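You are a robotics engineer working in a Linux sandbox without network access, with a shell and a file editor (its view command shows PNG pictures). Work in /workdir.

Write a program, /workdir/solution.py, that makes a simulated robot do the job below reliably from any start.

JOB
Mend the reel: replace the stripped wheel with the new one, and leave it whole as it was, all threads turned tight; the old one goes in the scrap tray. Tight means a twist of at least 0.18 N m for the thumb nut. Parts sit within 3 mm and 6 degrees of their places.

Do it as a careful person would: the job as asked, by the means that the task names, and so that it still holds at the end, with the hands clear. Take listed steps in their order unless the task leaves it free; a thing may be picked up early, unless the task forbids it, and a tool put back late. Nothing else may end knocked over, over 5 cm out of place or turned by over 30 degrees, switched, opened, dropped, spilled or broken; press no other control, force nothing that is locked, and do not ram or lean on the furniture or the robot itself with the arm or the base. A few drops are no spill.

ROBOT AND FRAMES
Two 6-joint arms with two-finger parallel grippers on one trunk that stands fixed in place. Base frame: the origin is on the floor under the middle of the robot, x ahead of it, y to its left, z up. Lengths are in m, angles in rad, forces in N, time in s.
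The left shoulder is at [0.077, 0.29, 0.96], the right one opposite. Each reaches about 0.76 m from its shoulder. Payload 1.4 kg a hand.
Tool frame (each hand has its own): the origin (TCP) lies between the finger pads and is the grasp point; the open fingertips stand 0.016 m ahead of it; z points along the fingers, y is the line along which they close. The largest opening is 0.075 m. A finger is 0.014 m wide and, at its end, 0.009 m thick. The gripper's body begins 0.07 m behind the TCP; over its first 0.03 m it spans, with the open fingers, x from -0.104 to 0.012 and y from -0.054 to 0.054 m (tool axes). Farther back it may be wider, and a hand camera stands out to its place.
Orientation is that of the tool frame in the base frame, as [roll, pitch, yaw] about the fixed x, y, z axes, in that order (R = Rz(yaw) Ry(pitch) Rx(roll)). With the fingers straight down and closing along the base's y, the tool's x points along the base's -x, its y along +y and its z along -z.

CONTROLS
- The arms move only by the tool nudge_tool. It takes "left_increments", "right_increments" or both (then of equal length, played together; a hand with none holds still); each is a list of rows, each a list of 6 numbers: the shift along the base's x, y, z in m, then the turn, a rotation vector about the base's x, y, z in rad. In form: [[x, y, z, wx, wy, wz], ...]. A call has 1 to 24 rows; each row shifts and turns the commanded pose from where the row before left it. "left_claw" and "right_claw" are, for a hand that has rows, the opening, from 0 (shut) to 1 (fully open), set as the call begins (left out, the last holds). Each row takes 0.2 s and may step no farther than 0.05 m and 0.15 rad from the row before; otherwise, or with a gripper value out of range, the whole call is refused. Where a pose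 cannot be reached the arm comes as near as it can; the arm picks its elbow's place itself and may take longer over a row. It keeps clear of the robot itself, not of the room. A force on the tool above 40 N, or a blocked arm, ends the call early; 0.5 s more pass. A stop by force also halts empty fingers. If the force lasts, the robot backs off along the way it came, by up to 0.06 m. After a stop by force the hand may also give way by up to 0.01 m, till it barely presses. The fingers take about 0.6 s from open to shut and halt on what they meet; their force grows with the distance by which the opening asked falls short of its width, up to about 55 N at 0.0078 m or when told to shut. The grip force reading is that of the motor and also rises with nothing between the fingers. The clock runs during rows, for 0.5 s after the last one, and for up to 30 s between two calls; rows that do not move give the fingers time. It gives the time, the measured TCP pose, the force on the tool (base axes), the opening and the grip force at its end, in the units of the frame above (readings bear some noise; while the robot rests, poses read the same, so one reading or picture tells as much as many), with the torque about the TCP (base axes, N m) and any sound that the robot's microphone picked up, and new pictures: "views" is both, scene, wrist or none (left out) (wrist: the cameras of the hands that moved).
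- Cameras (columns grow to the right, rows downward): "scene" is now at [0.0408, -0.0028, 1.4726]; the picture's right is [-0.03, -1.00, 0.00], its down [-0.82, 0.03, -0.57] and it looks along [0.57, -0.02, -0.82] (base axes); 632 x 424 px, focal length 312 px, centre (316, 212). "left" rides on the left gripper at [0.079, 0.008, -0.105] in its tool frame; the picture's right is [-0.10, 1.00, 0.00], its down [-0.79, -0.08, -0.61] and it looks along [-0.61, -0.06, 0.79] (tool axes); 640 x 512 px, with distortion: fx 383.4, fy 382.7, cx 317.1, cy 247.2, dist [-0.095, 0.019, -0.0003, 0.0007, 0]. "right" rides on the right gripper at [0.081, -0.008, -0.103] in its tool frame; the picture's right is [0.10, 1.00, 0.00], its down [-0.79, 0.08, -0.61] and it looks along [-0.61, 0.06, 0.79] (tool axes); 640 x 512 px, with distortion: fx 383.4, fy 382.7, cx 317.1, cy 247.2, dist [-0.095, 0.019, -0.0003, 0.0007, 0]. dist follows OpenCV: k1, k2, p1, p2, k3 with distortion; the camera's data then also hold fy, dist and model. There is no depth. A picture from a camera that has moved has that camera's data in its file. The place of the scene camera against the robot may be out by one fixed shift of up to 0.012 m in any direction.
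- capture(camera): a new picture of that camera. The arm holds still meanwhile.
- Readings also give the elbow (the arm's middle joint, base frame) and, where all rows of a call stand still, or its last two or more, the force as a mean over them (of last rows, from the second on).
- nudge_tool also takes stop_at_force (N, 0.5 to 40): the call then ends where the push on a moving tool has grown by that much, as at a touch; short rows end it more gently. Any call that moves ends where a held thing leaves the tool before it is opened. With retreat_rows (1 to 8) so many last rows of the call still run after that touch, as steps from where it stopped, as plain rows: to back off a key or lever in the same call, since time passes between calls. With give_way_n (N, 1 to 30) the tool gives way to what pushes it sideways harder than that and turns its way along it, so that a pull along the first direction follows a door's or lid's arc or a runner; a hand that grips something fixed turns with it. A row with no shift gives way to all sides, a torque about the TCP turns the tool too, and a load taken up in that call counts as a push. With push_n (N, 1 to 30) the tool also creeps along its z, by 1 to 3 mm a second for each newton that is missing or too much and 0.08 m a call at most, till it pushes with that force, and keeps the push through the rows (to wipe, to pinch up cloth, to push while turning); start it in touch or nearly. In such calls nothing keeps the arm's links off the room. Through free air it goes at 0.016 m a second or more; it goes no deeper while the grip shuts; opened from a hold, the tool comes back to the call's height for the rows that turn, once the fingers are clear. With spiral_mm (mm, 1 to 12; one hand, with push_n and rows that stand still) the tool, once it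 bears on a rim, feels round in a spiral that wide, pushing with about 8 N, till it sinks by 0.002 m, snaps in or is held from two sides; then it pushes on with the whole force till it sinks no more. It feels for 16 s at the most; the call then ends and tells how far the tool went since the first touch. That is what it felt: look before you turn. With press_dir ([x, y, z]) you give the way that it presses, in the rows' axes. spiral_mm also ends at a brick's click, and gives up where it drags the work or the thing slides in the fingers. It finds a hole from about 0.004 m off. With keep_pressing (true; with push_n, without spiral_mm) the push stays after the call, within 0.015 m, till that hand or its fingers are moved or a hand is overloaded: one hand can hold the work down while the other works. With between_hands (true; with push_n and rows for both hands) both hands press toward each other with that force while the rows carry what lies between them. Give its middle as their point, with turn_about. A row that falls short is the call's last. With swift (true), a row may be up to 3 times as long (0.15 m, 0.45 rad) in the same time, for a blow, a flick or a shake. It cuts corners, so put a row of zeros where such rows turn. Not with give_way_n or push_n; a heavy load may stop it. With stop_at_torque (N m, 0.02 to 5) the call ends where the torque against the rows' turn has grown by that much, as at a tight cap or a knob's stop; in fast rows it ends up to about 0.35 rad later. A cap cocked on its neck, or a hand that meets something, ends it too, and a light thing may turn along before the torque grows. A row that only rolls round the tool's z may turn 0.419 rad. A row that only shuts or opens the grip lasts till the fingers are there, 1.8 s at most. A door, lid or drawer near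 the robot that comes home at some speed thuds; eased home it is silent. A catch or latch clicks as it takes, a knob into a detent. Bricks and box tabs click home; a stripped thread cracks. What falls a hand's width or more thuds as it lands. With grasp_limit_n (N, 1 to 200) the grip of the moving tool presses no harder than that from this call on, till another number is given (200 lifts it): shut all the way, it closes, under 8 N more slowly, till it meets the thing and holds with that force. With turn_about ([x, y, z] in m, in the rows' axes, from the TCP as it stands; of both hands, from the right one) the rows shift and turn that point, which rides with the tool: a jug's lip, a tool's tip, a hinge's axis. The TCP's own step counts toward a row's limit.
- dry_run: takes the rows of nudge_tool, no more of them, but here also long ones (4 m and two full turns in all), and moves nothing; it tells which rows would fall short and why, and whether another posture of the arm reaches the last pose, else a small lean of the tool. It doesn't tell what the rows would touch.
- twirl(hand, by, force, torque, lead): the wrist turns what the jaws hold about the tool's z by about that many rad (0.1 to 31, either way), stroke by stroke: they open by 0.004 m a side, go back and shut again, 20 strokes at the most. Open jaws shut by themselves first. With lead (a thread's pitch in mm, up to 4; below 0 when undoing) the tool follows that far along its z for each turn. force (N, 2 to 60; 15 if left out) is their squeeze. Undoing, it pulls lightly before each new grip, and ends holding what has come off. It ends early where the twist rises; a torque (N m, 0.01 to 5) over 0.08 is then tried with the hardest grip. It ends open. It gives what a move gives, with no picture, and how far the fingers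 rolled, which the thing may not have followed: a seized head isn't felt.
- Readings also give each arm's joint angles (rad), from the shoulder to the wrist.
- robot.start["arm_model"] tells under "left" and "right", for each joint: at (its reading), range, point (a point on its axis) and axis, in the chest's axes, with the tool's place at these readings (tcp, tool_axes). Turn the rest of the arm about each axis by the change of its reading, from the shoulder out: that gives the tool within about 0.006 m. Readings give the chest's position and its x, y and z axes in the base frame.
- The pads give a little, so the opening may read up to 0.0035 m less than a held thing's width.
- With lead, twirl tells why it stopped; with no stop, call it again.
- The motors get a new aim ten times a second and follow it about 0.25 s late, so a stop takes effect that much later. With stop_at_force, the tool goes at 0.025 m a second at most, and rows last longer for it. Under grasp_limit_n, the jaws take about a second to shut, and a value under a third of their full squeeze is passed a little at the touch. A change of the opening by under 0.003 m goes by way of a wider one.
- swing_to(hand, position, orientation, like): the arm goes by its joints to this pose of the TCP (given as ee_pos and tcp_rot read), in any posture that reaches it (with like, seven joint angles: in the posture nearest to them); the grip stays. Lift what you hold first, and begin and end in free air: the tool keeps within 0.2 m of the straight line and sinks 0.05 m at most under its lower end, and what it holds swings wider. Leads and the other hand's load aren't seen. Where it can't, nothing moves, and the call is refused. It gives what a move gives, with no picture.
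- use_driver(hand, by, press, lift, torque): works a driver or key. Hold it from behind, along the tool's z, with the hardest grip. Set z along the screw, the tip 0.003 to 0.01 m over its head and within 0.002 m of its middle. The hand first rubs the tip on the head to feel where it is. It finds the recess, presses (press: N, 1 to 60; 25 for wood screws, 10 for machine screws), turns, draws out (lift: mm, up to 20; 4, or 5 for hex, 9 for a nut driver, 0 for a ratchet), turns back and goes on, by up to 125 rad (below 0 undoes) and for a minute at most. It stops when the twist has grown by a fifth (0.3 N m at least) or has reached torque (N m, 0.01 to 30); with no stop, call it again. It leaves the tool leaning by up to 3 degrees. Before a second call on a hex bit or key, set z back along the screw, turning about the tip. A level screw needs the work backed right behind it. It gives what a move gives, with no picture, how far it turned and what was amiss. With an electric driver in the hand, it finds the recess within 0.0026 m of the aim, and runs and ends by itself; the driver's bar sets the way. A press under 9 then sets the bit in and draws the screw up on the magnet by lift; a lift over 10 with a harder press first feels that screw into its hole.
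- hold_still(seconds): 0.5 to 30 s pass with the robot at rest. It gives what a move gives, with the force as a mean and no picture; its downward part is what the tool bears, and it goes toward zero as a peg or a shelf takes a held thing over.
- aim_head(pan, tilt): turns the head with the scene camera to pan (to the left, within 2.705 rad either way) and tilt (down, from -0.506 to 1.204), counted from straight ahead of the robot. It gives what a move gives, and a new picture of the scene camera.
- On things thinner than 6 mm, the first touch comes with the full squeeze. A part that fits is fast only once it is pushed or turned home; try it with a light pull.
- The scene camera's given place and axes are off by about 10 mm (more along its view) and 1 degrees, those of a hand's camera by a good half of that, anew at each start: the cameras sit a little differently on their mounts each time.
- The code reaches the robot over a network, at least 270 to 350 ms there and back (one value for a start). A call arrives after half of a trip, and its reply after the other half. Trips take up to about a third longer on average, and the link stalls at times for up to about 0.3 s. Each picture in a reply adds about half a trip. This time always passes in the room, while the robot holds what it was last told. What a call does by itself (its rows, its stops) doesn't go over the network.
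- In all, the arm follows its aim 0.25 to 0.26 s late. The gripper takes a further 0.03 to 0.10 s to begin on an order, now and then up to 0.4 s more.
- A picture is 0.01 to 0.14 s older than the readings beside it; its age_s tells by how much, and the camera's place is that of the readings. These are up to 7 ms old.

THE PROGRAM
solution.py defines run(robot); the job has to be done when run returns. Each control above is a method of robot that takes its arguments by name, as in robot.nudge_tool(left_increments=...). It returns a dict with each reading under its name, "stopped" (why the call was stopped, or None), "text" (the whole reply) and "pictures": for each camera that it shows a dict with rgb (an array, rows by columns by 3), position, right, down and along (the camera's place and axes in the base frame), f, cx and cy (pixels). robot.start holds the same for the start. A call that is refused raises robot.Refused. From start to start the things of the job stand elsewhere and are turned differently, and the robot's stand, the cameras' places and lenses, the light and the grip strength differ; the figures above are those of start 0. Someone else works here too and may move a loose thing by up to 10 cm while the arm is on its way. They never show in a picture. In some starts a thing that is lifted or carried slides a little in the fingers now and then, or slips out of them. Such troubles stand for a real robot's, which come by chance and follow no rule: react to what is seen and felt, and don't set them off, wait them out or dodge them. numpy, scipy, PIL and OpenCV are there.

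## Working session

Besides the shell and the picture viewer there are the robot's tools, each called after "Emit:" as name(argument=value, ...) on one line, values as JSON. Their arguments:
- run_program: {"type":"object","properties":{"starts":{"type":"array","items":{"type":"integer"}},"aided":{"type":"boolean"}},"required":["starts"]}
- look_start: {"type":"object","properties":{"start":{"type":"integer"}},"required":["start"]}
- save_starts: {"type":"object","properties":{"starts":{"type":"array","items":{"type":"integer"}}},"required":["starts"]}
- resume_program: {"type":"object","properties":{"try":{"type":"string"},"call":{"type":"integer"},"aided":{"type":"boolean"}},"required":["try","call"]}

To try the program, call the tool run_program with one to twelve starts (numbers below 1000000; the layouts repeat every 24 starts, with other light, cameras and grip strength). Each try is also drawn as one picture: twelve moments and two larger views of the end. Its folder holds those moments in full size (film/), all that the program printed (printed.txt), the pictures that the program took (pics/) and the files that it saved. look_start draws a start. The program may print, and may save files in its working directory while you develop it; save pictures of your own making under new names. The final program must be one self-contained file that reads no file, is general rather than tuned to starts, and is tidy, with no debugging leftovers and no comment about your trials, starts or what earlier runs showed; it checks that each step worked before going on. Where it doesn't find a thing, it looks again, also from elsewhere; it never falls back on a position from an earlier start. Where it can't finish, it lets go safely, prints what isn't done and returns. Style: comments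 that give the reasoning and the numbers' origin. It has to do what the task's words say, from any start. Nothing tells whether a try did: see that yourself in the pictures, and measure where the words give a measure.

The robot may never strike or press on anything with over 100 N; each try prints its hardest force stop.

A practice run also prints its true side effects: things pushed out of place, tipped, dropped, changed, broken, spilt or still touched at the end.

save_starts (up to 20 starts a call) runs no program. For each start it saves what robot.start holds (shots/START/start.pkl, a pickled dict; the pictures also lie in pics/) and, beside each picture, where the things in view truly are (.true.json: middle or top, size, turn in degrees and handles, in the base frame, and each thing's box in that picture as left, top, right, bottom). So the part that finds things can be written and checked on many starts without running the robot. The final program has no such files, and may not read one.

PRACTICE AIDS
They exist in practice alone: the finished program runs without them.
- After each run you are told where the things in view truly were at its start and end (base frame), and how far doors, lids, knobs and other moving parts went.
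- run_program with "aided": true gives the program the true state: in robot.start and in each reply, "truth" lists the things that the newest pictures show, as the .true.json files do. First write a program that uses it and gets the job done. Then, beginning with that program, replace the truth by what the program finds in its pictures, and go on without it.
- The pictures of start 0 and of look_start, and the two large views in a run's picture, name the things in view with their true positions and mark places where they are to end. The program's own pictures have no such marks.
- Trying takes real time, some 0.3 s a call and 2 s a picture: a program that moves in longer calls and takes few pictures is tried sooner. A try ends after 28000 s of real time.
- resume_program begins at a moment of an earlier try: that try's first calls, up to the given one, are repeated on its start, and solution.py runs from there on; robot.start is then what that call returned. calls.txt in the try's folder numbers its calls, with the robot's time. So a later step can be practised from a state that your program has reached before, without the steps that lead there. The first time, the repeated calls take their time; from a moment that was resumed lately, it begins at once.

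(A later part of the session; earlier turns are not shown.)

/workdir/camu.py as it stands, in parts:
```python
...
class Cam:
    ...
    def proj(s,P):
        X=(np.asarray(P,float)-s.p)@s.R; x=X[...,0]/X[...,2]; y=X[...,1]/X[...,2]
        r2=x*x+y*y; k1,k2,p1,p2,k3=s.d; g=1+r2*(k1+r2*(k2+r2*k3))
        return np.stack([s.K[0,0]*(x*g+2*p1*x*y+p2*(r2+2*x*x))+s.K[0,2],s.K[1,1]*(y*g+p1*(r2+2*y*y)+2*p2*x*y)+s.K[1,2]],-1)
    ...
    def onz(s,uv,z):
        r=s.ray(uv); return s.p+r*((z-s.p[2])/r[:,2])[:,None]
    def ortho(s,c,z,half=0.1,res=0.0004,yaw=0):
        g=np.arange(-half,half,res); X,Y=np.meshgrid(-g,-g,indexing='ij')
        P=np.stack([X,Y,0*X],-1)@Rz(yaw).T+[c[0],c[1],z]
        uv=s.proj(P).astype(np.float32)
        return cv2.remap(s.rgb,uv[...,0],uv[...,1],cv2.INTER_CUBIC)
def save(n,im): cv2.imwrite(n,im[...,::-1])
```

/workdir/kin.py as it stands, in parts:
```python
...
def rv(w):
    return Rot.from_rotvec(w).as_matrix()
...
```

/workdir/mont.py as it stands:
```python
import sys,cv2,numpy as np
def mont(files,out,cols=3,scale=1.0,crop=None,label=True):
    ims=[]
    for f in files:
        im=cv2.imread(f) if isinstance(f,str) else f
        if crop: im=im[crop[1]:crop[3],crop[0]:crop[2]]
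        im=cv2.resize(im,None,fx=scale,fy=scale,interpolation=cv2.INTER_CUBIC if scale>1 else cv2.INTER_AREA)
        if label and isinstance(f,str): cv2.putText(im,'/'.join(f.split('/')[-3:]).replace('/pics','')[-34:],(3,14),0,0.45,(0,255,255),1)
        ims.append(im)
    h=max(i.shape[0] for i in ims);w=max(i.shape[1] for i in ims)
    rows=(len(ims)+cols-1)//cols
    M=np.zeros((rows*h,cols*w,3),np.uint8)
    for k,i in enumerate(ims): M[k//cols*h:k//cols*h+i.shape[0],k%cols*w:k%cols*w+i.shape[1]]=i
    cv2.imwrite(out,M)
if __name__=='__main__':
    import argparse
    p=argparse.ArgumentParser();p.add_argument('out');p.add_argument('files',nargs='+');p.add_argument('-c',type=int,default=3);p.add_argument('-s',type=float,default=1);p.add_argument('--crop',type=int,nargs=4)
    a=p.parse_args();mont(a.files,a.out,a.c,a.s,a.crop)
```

View /workdir/v/a.png

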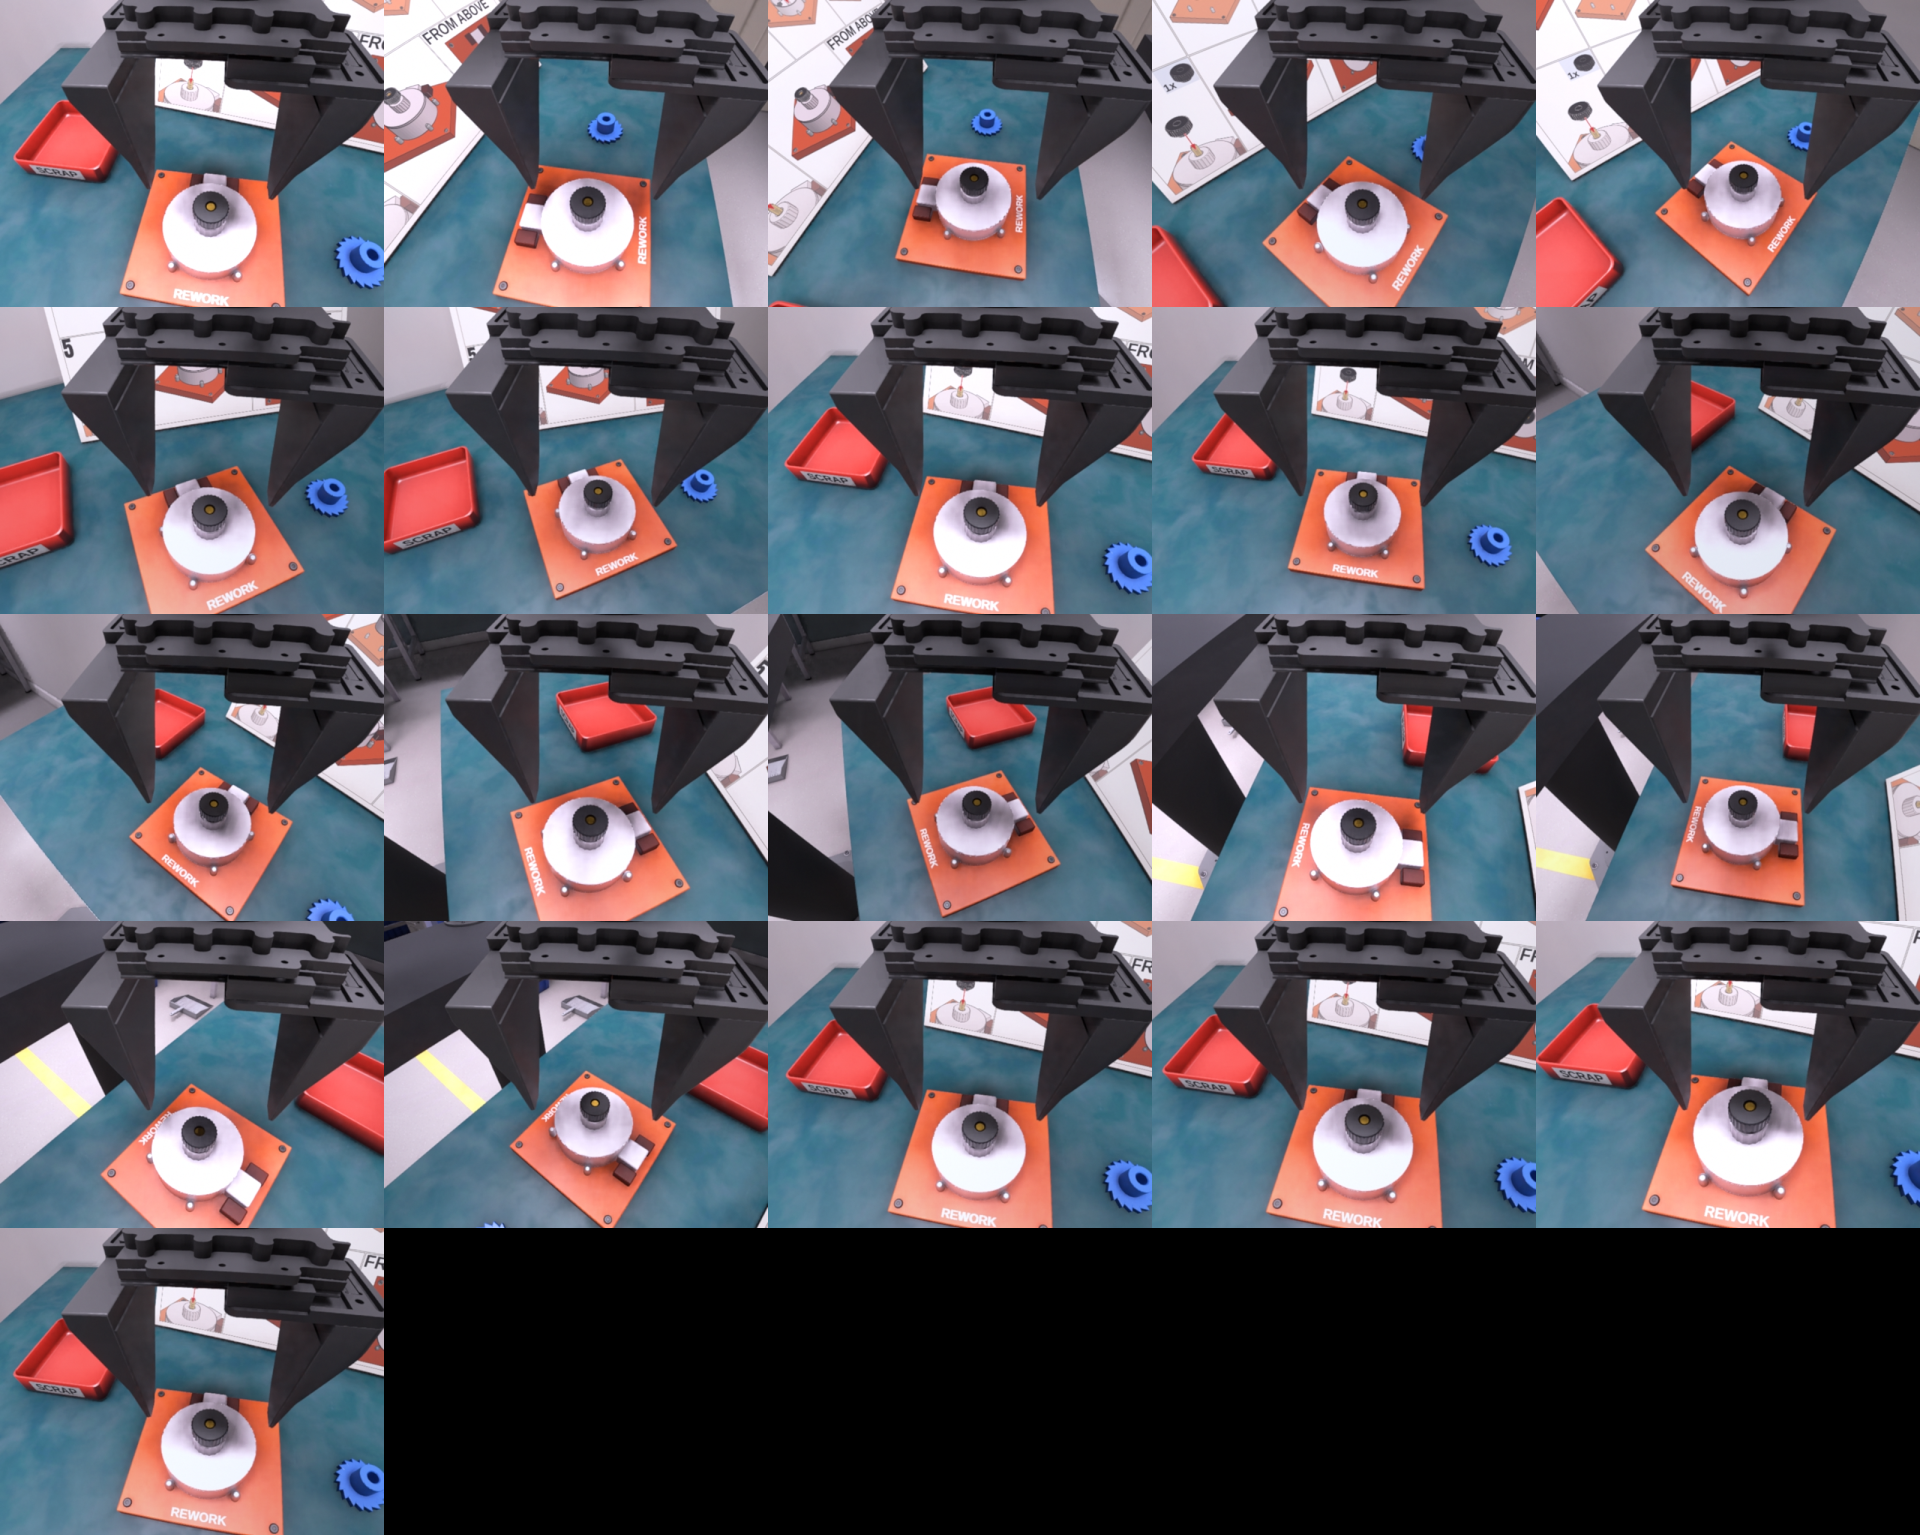

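View /workdir/v/b.png

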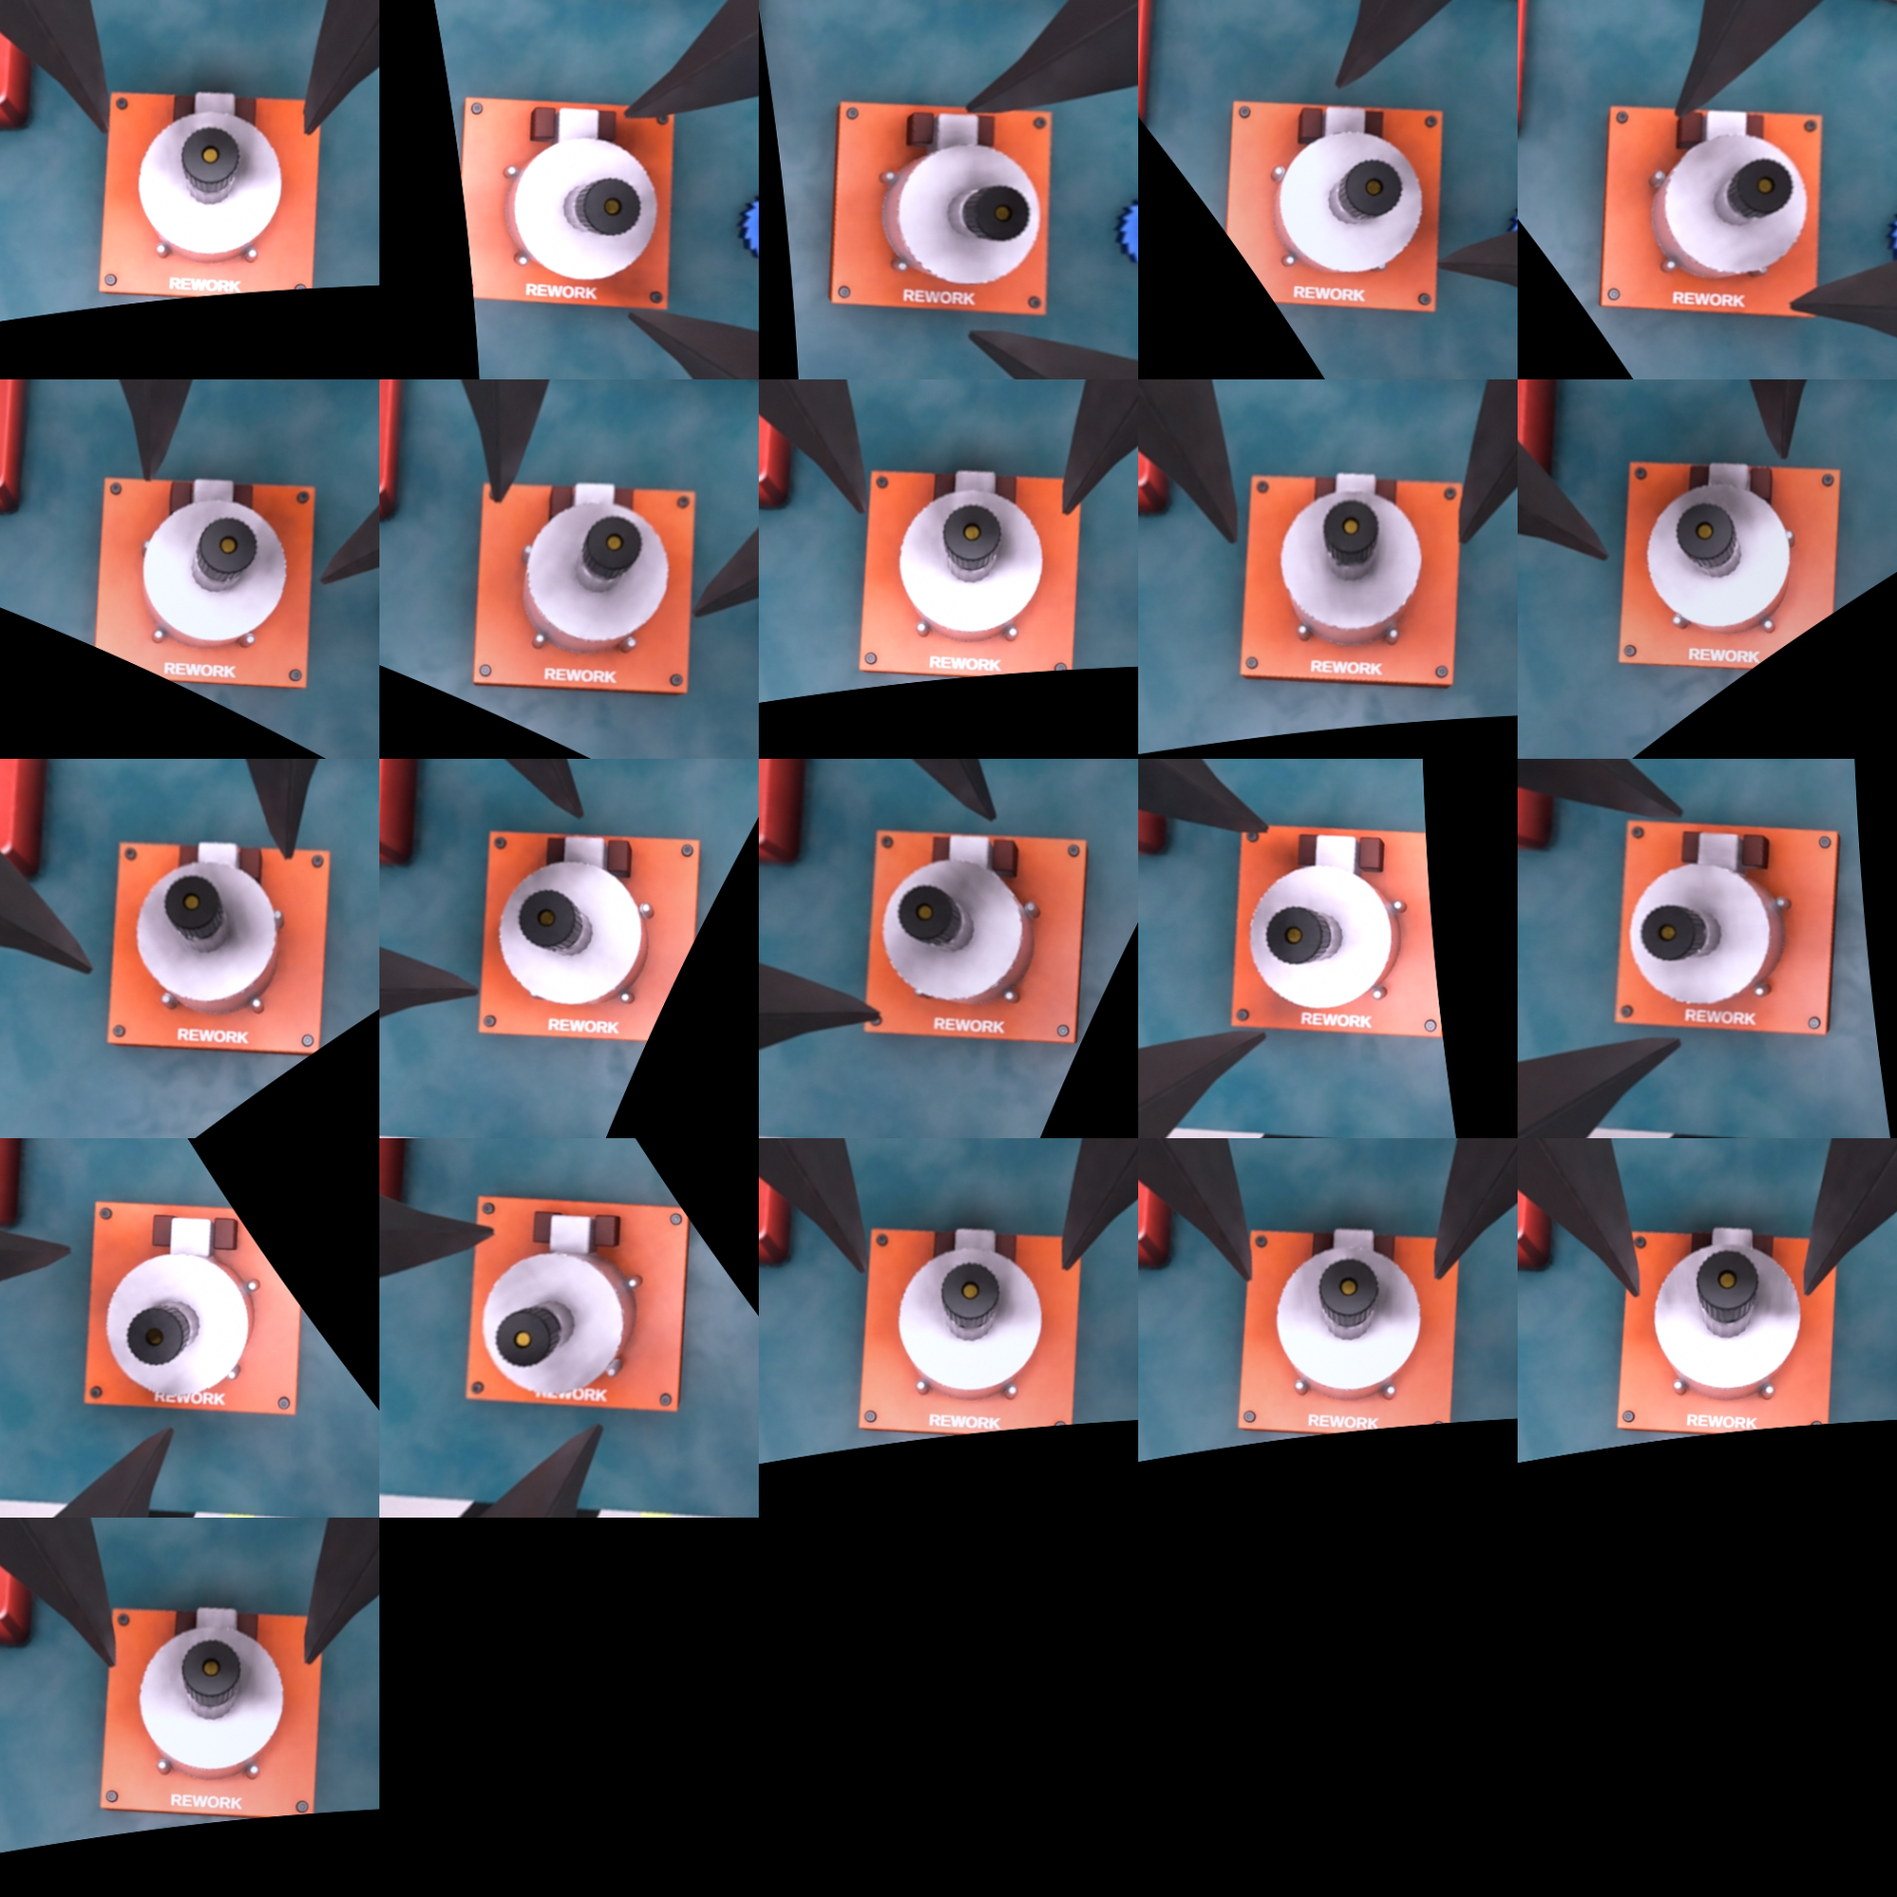

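```bash
cd /workdir; cat > ba1.py <<'E'
from camu import *
from mont import mont
from scipy.optimize import least_squares
from scipy import ndimage as ndi
np.set_printoptions(precision=2,suppress=True,linewidth=200)
log=pickle.load(open('runs/005_start5/log.pkl','rb'))
P=[(a,r) for k,a,r in log if r.get('pictures') and 'right' in r['pictures']][8:]
C=np.array([0.39,-0.17,0.754])
def screws(cam):
    im=cam.rgb.astype(float); o=(im[...,0]-im[...,2]>50)&(im[...,0]>170)
    lab,n=ndi.label(~o); out=[]
    for i,sl in enumerate(ndi.find_objects(lab)):
        m=lab[sl]==i+1
        if 25<m.sum()<400 and sl[0].start>0 and sl[1].start>0:
            yy,xx=np.nonzero(m); uv=np.array([xx.mean()+sl[1].start,yy.mean()+sl[0].start])
            if im[sl][m][:,0].mean()<175: out.append(uv)
    return np.array(out)
obs=[]
for a,r in P:
    cam=Cam(r['pictures']['right']); s=screws(cam); w=cam.onz(s,0.754)-C
    o={}
    for k,(sx,sy) in enumerate([(1,1),(1,-1),(-1,-1),(-1,1)]):
        d=np.linalg.norm(w[:,:2]-[sx*0.06+0.005,sy*0.06-0.008],axis=1)
        if d.min()<0.022:o[k]=s[d.argmin()]
    im=cam.rgb.astype(float); y=(im[...,1]-im[...,2]>35)&(im[...,0]-im[...,1]<50)&(im[...,0]<200)
    uv=cam.proj(C+[0,0,0.062]); yy,xx=np.nonzero(y); m=np.hypot(xx-uv[0],yy-uv[1])<40
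    if m.sum()>30:o[4]=np.array([xx[m].mean(),yy[m].mean()])
    obs.append((cam,o)); print(list(o))
obs=[o for o in obs if len(o[1])>=4]
def unpack(x):
    a=0.06;b,cx,cy,h=x[:4]
    return np.array([[a,b,0],[a,-b,0],[-a,-b,0],[-a,b,0],[cx,cy,h]])+C
def cams(x):
    return [Cam(dict(rgb=c.rgb,f=c.K[0,0],fy=c.K[1,1],cx=c.K[0,2],cy=c.K[1,2],dist=c.d),rv(x[4+6*i:7+6*i])@c.R,c.p+x[7+6*i:10+6*i]) for i,(c,o) in enumerate(obs)]
def res(x):
    X=unpack(x)
    return np.concatenate([(cc.proj(X[list(o)])-np.array(list(o.values()))).ravel() for cc,(c,o) in zip(cams(x),obs)])
x=least_squares(res,np.r_[0.06,0,0,0.062,np.zeros(6*len(obs))],x_scale=0.01,loss='soft_l1',f_scale=0.5).x
print(x[:4]*1000,res(x).std())
for i in range(len(obs)): print(np.degrees(x[4+6*i:7+6*i]),x[7+6*i:10+6*i]*1000)
cs=cams(x); pickle.dump(cs,open('cs5.pkl','wb'))
ims=np.array([c.ortho(C,0.754,0.09,0.0002) for c in cs]).astype(float); ims[ims.sum(-1)==0]=np.nan
save('v/a.png',np.nan_to_num(np.nanmedian(ims,0)).astype(np.uint8))
E
python3 ba1.py
```

```text
[0, 3, 4]
[0, 2, 4]
[0, 2, 3, 4]
[0, 1, 2, 4]
[0, 3, 4]
[0, 1, 2, 4]
[2, 3, 4]
[0, 3, 4]
[0, 1, 2, 3, 4]
[0, 1, 3, 4]
[0, 1, 2, 3, 4]
[0, 1, 3]
[0, 1, 2, 4]
[2, 3, 4]
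[0, 1, 2, 3, 4]
[0, 2, 3]
[0, 1, 2, 3, 4]
[0, 3, 4]
[0, 3, 4]
[3, 4]
[0, 2, 3, 4]
[63.03 -5.04  0.08 62.32] 0.05720019668099533
[ 0.51 -1.92  3.04] [-4.13  0.02 14.65]
[ 0.61 -1.96  3.21] [-5.25  2.76 13.02]
[ 0.94 -1.74  3.25] [-6.06  3.64 11.11]
[ 1.27 -1.56  3.02] [-7.56  2.76 10.17]
[ 1.32 -1.05  2.89] [-8.28  2.7   9.43]
[ 1.38 -1.17  3.16] [-9.34  3.49  9.91]
[ 1.2  -0.84  3.27] [-9.8   2.51 10.04]
[ 1.08 -0.48  3.24] [-9.88  0.72 10.69]
[ 0.85 -0.27  3.26] [-8.49 -1.16 11.27]
[ 1.44 -1.28  3.31] [-6.46  3.42  9.37]
```

View /workdir/v/a.png

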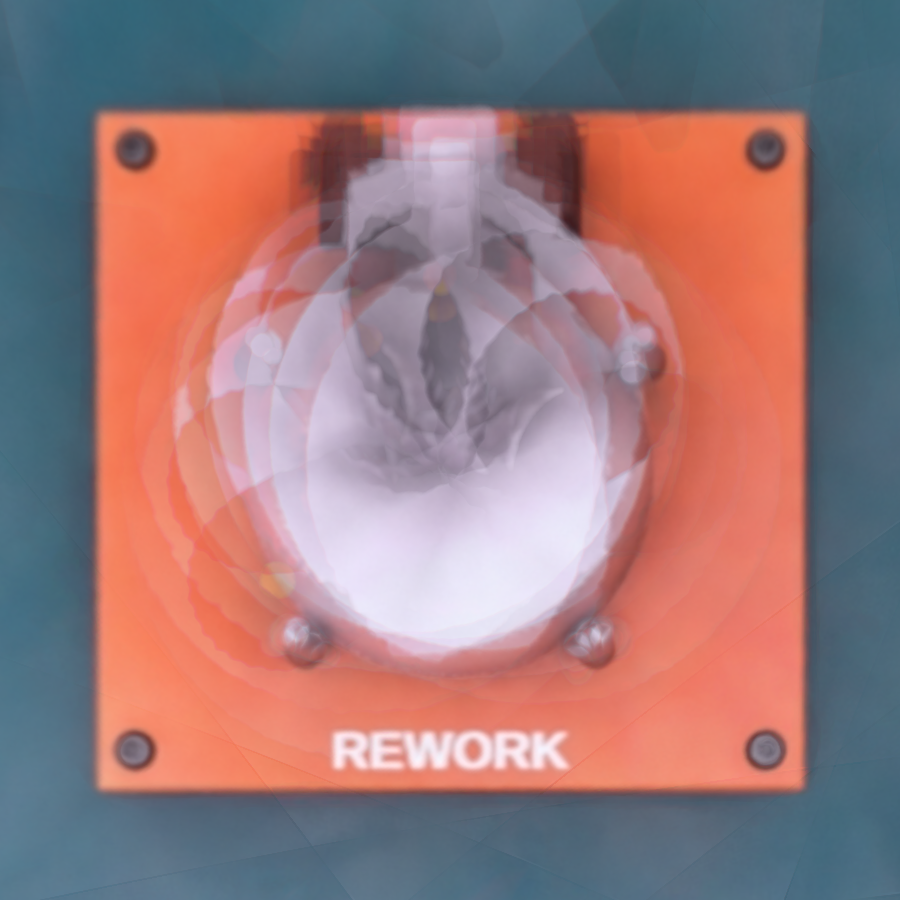

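```bash
cd /workdir; cat > meas.py <<'E'
from camu import *
from mont import mont
from scipy.optimize import least_squares
from scipy import ndimage as ndi
np.set_printoptions(precision=2,suppress=True,linewidth=200)
def edges(ch,uv,n,rng,pol):
    t=np.arange(-rng-1,rng+1.01,0.25)
    S=uv[:,None]+t[None,:,None]*n[:,None]
    pr=ndi.map_coordinates(ch,[S[...,1],S[...,0]],order=1,mode='constant',cval=np.nan)
    g=(pr[:,4:]-pr[:,:-4]); g=np.abs(g) if pol==0 else g*pol
    g=np.nan_to_num(ndi.gaussian_filter1d(g,1.5,axis=1))
    k=g[:,1:-1].argmax(1)+1; i=np.arange(len(k)); a,b,c=g[i,k-1],g[i,k],g[i,k+1]
    off=t[k+2]+0.25*np.clip(0.5*(a-c)/(a-2*b+c-1e-9),-1,1)
    return uv+off[:,None]*n,b
def fitcircle(cs,c,r,z,chf,pol,arc=(0,360),rng=(6,3,2),thr=5,free=(0,1,2,3),draw=None):
    x=np.array([c[0],c[1],r,z],float); free=list(free)
    for g in rng:
        D=[]
        for cam in cs:
            v=cam.p[:2]-x[:2]; a=np.arctan2(v[1],v[0])+np.radians(np.linspace(*arc,90))
            U=np.c_[np.cos(a),np.sin(a),0*a]; P=np.array([x[0],x[1],x[3]])+x[2]*U
            uv=cam.proj(P); tg=cam.proj(P+1e-4*np.cross([0,0,1],U))-uv; n=np.c_[-tg[:,1],tg[:,0]]; n/=np.linalg.norm(n,axis=1)[:,None]
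            n*=np.sign(((cam.proj(P+1e-4*U)-uv)*n).sum(1))[:,None]
            e,s=edges(chf(cam.rgb.astype(float)),uv,n,g,pol); m=s>thr
            D.append((cam,U[m],e[m],n[m]))
        def res(y):
            xx=x.copy();xx[free]=y
            return np.concatenate([((cam.proj(np.array([xx[0],xx[1],xx[3]])+xx[2]*U)-e)*n).sum(1) for cam,U,e,n in D])
        x[free]=least_squares(res,x[free],x_scale=0.001,loss='cauchy',f_scale=0.4).x
    return x,np.median(np.abs(res(x[free])))
def overlay(cam,curves,s=4,box=None):
    im=cv2.resize(cam.rgb,None,fx=s,fy=s,interpolation=cv2.INTER_CUBIC)
    for P in curves:
        for u in cam.proj(P): cv2.circle(im,tuple(int(round(k)) for k in (u+0.5)*s-0.5),1,(0,255,0),-1)
    if box is not None:
        u=cam.proj(box[0]).astype(int); h=box[1]
        im=np.pad(im,((h*s,h*s),(h*s,h*s),(0,0)))[u[1]*s:(u[1]+2*h)*s,u[0]*s:(u[0]+2*h)*s]
    return cv2.rotate(im[...,::-1].copy(),cv2.ROTATE_180)
def circ(c,r,z,n=40):
    a=np.linspace(0,2*np.pi,n,endpoint=False); return np.c_[c[0]+r*np.cos(a),c[1]+r*np.sin(a),z+0*a]
E
python3 - <<'E'
from meas import *
cs=pickle.load(open('cs5.pkl','rb')) if 0 else None
import camu,sys
cs=pickle.load(open('cs5.pkl','rb'))
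c=np.array([0.385,-0.17]);o=np.array([.39,-.17,0,.754])
B=lambda im:im[...,2]; L=lambda im:im.mean(-1)
x,e=fitcircle(cs,c,0.04,0.783,B,-1);print('lid',(x-o)*1000,e)
x,e=fitcircle(cs,c,0.04,0.783,B,-1,arc=(60,300));print('lid far',(x-o)*1000,e)
x,e=fitcircle(cs,c,0.014,0.817,L,1,arc=(90,270));print('nut',(x-o)*1000,e)
x,e=fitcircle(cs,c,0.004,0.817,lambda im:im[...,1]-im[...,2],-1,rng=(4,2));print('brass',(x-o)*1000,e)
cv=[circ(c,0.04,0.783,80),circ(c,0.04,0.779,80),circ(c,0.04,0.754,80),circ(c,0.014,0.817),circ(c,0.014,0.806),circ(c,0.012,0.802),circ(c,0.012,0.783)]
mont([overlay(cs[i],cv,4,([.385,-.17,.785],110)) for i in (0,3,6,8)],'v/a.png',2)
E
```

```text
lid [-5.04  0.06 40.75 32.38] 0.20386912633235627
lid far [-5.04  0.06 40.68 32.52] 0.19920845086195765
nut [-5.06  0.07 13.85 62.09] 0.19181129684111042
brass [-5.04  0.1   3.27 62.4 ] 0.13542402155636085
```

View /workdir/v/a.png

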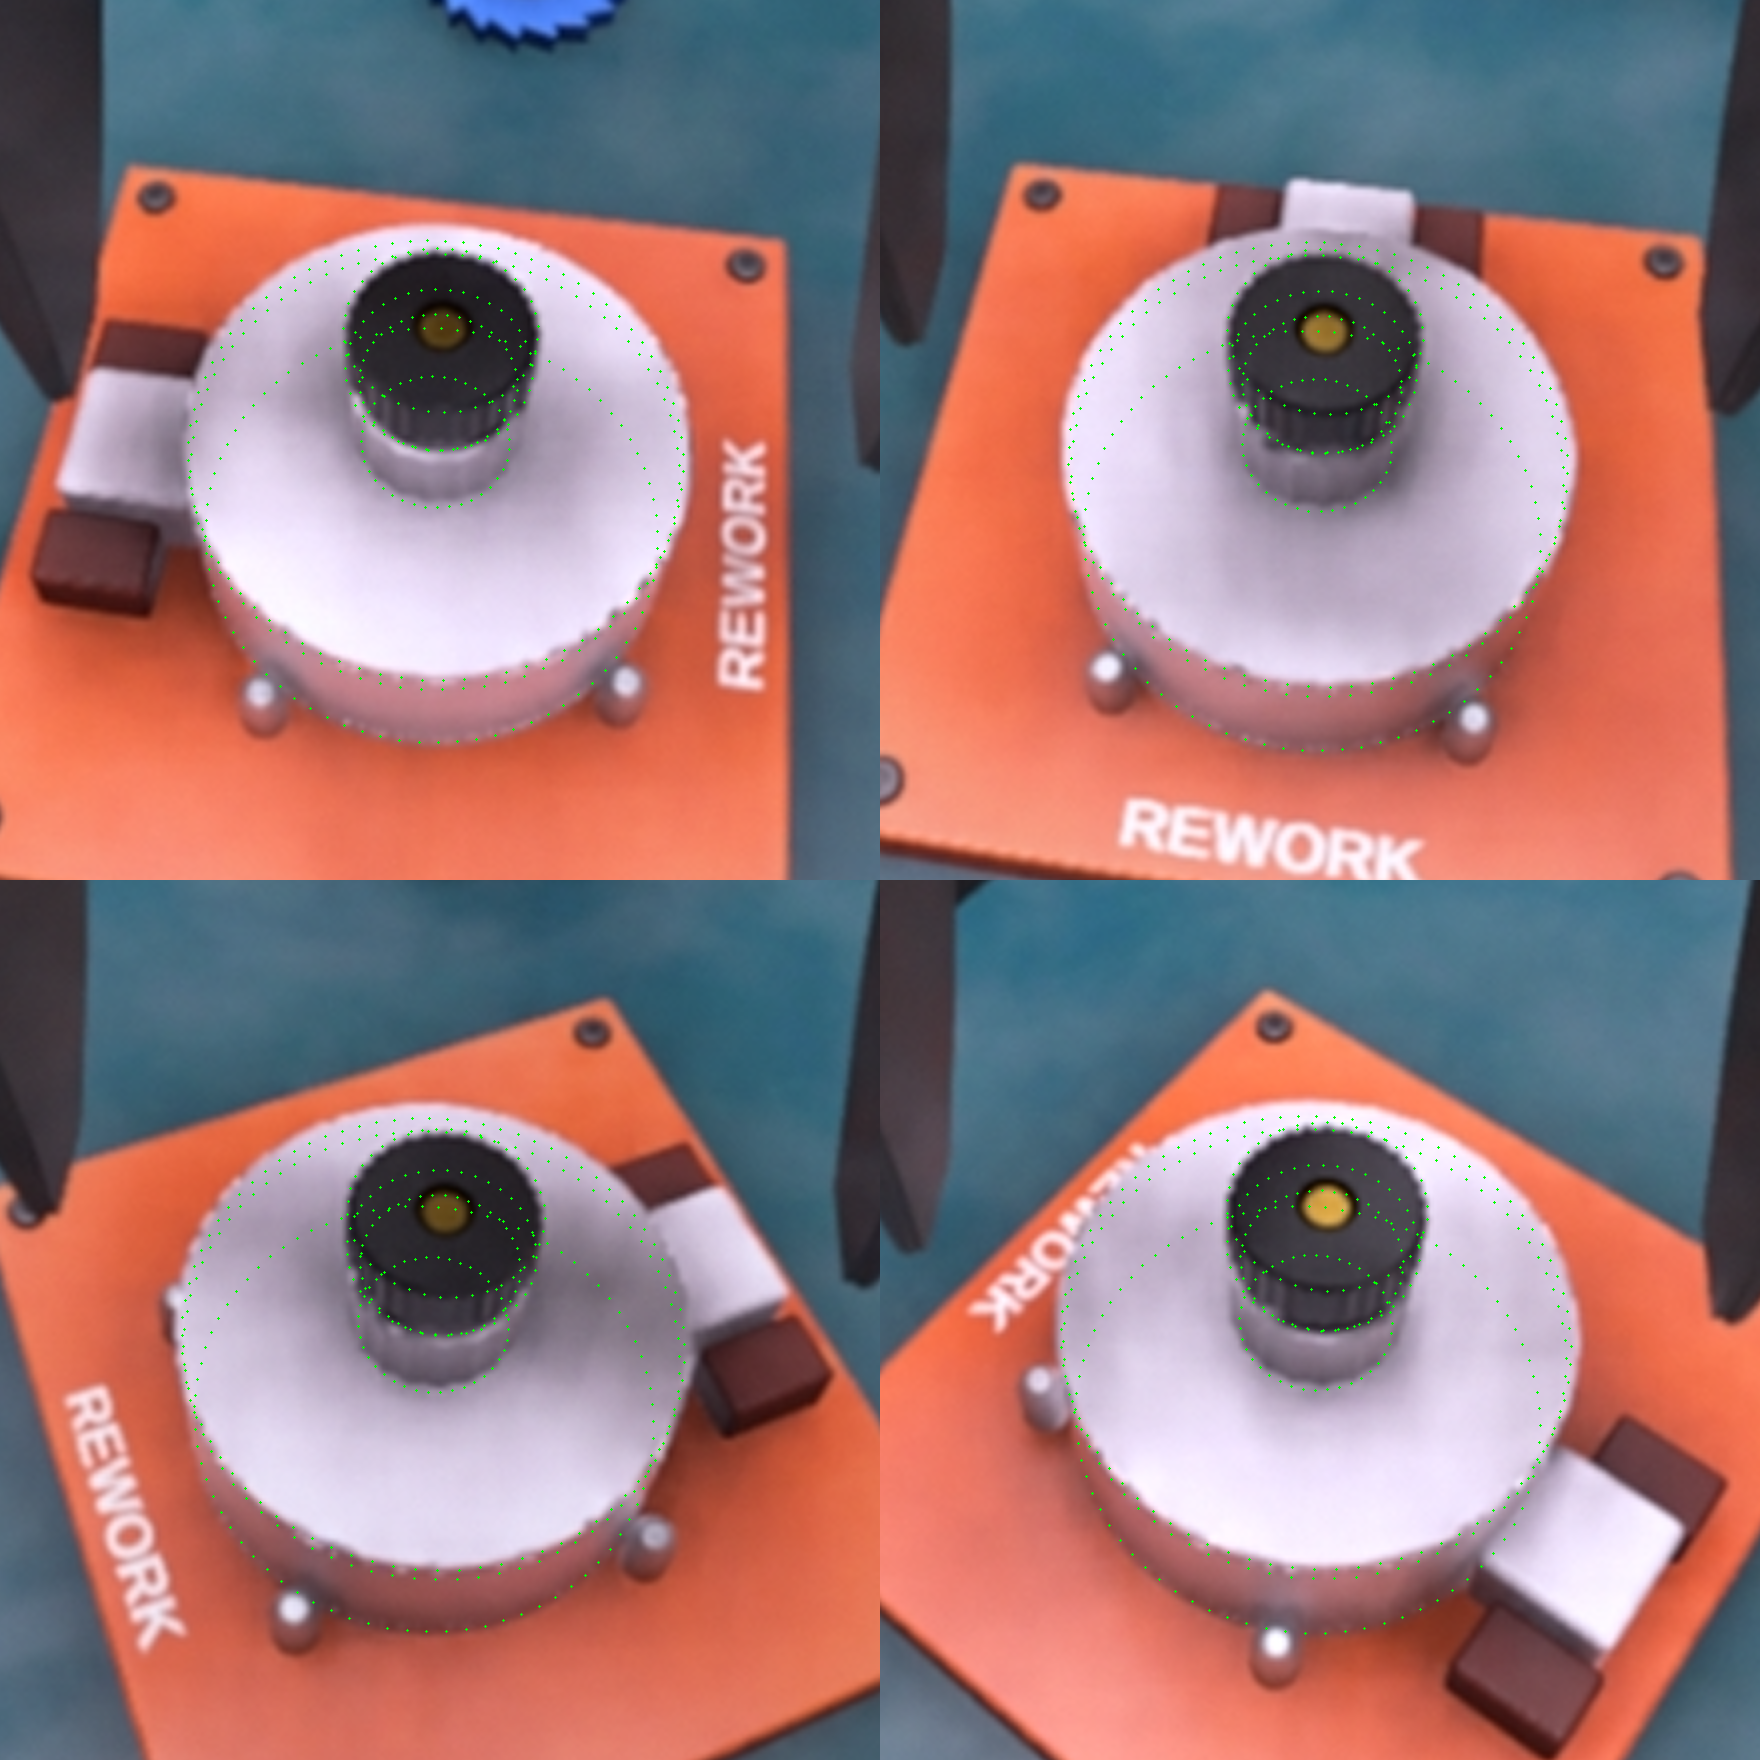

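```bash
cd /workdir; python3 - <<'E'
from meas import *
log=pickle.load(open('runs/005_start5/log.pkl','rb'))
P=[(a,r) for k,a,r in log if r.get('pictures') and 'right' in r['pictures']]
g=lambda im:(255*(im/255.)**0.55).astype(np.uint8)
mont([cv2.rotate(g(r['pictures']['right']['rgb'][...,::-1]),cv2.ROTATE_180)[:360,90:640] for a,r in (P[2],P[4],P[6],P[9])],'v/a.png',2,1.7)
ims=[]
for s in (0,1,8,13):
  for h in ('left','right'):
    st=pickle.load(open(f'shots/{s}/start.pkl','rb'));c=Cam(st['pictures'][h]);R=Rot.from_euler('xyz',st[h+'_tcp_rot']).as_matrix();p=np.array(st[h+'_ee_pos'])
    c.rgb=g(c.rgb)
    cv=[p+np.array([[x,y,z] for z in np.arange(-0.06,0.0161,0.004) for x in(-0.007,0.007) for y in (-0.0375,0.0375)])@R.T]
    ims.append(overlay(c,cv,1))
mont(ims,'v/b.png',3)
E
```

```text
(no output)
```

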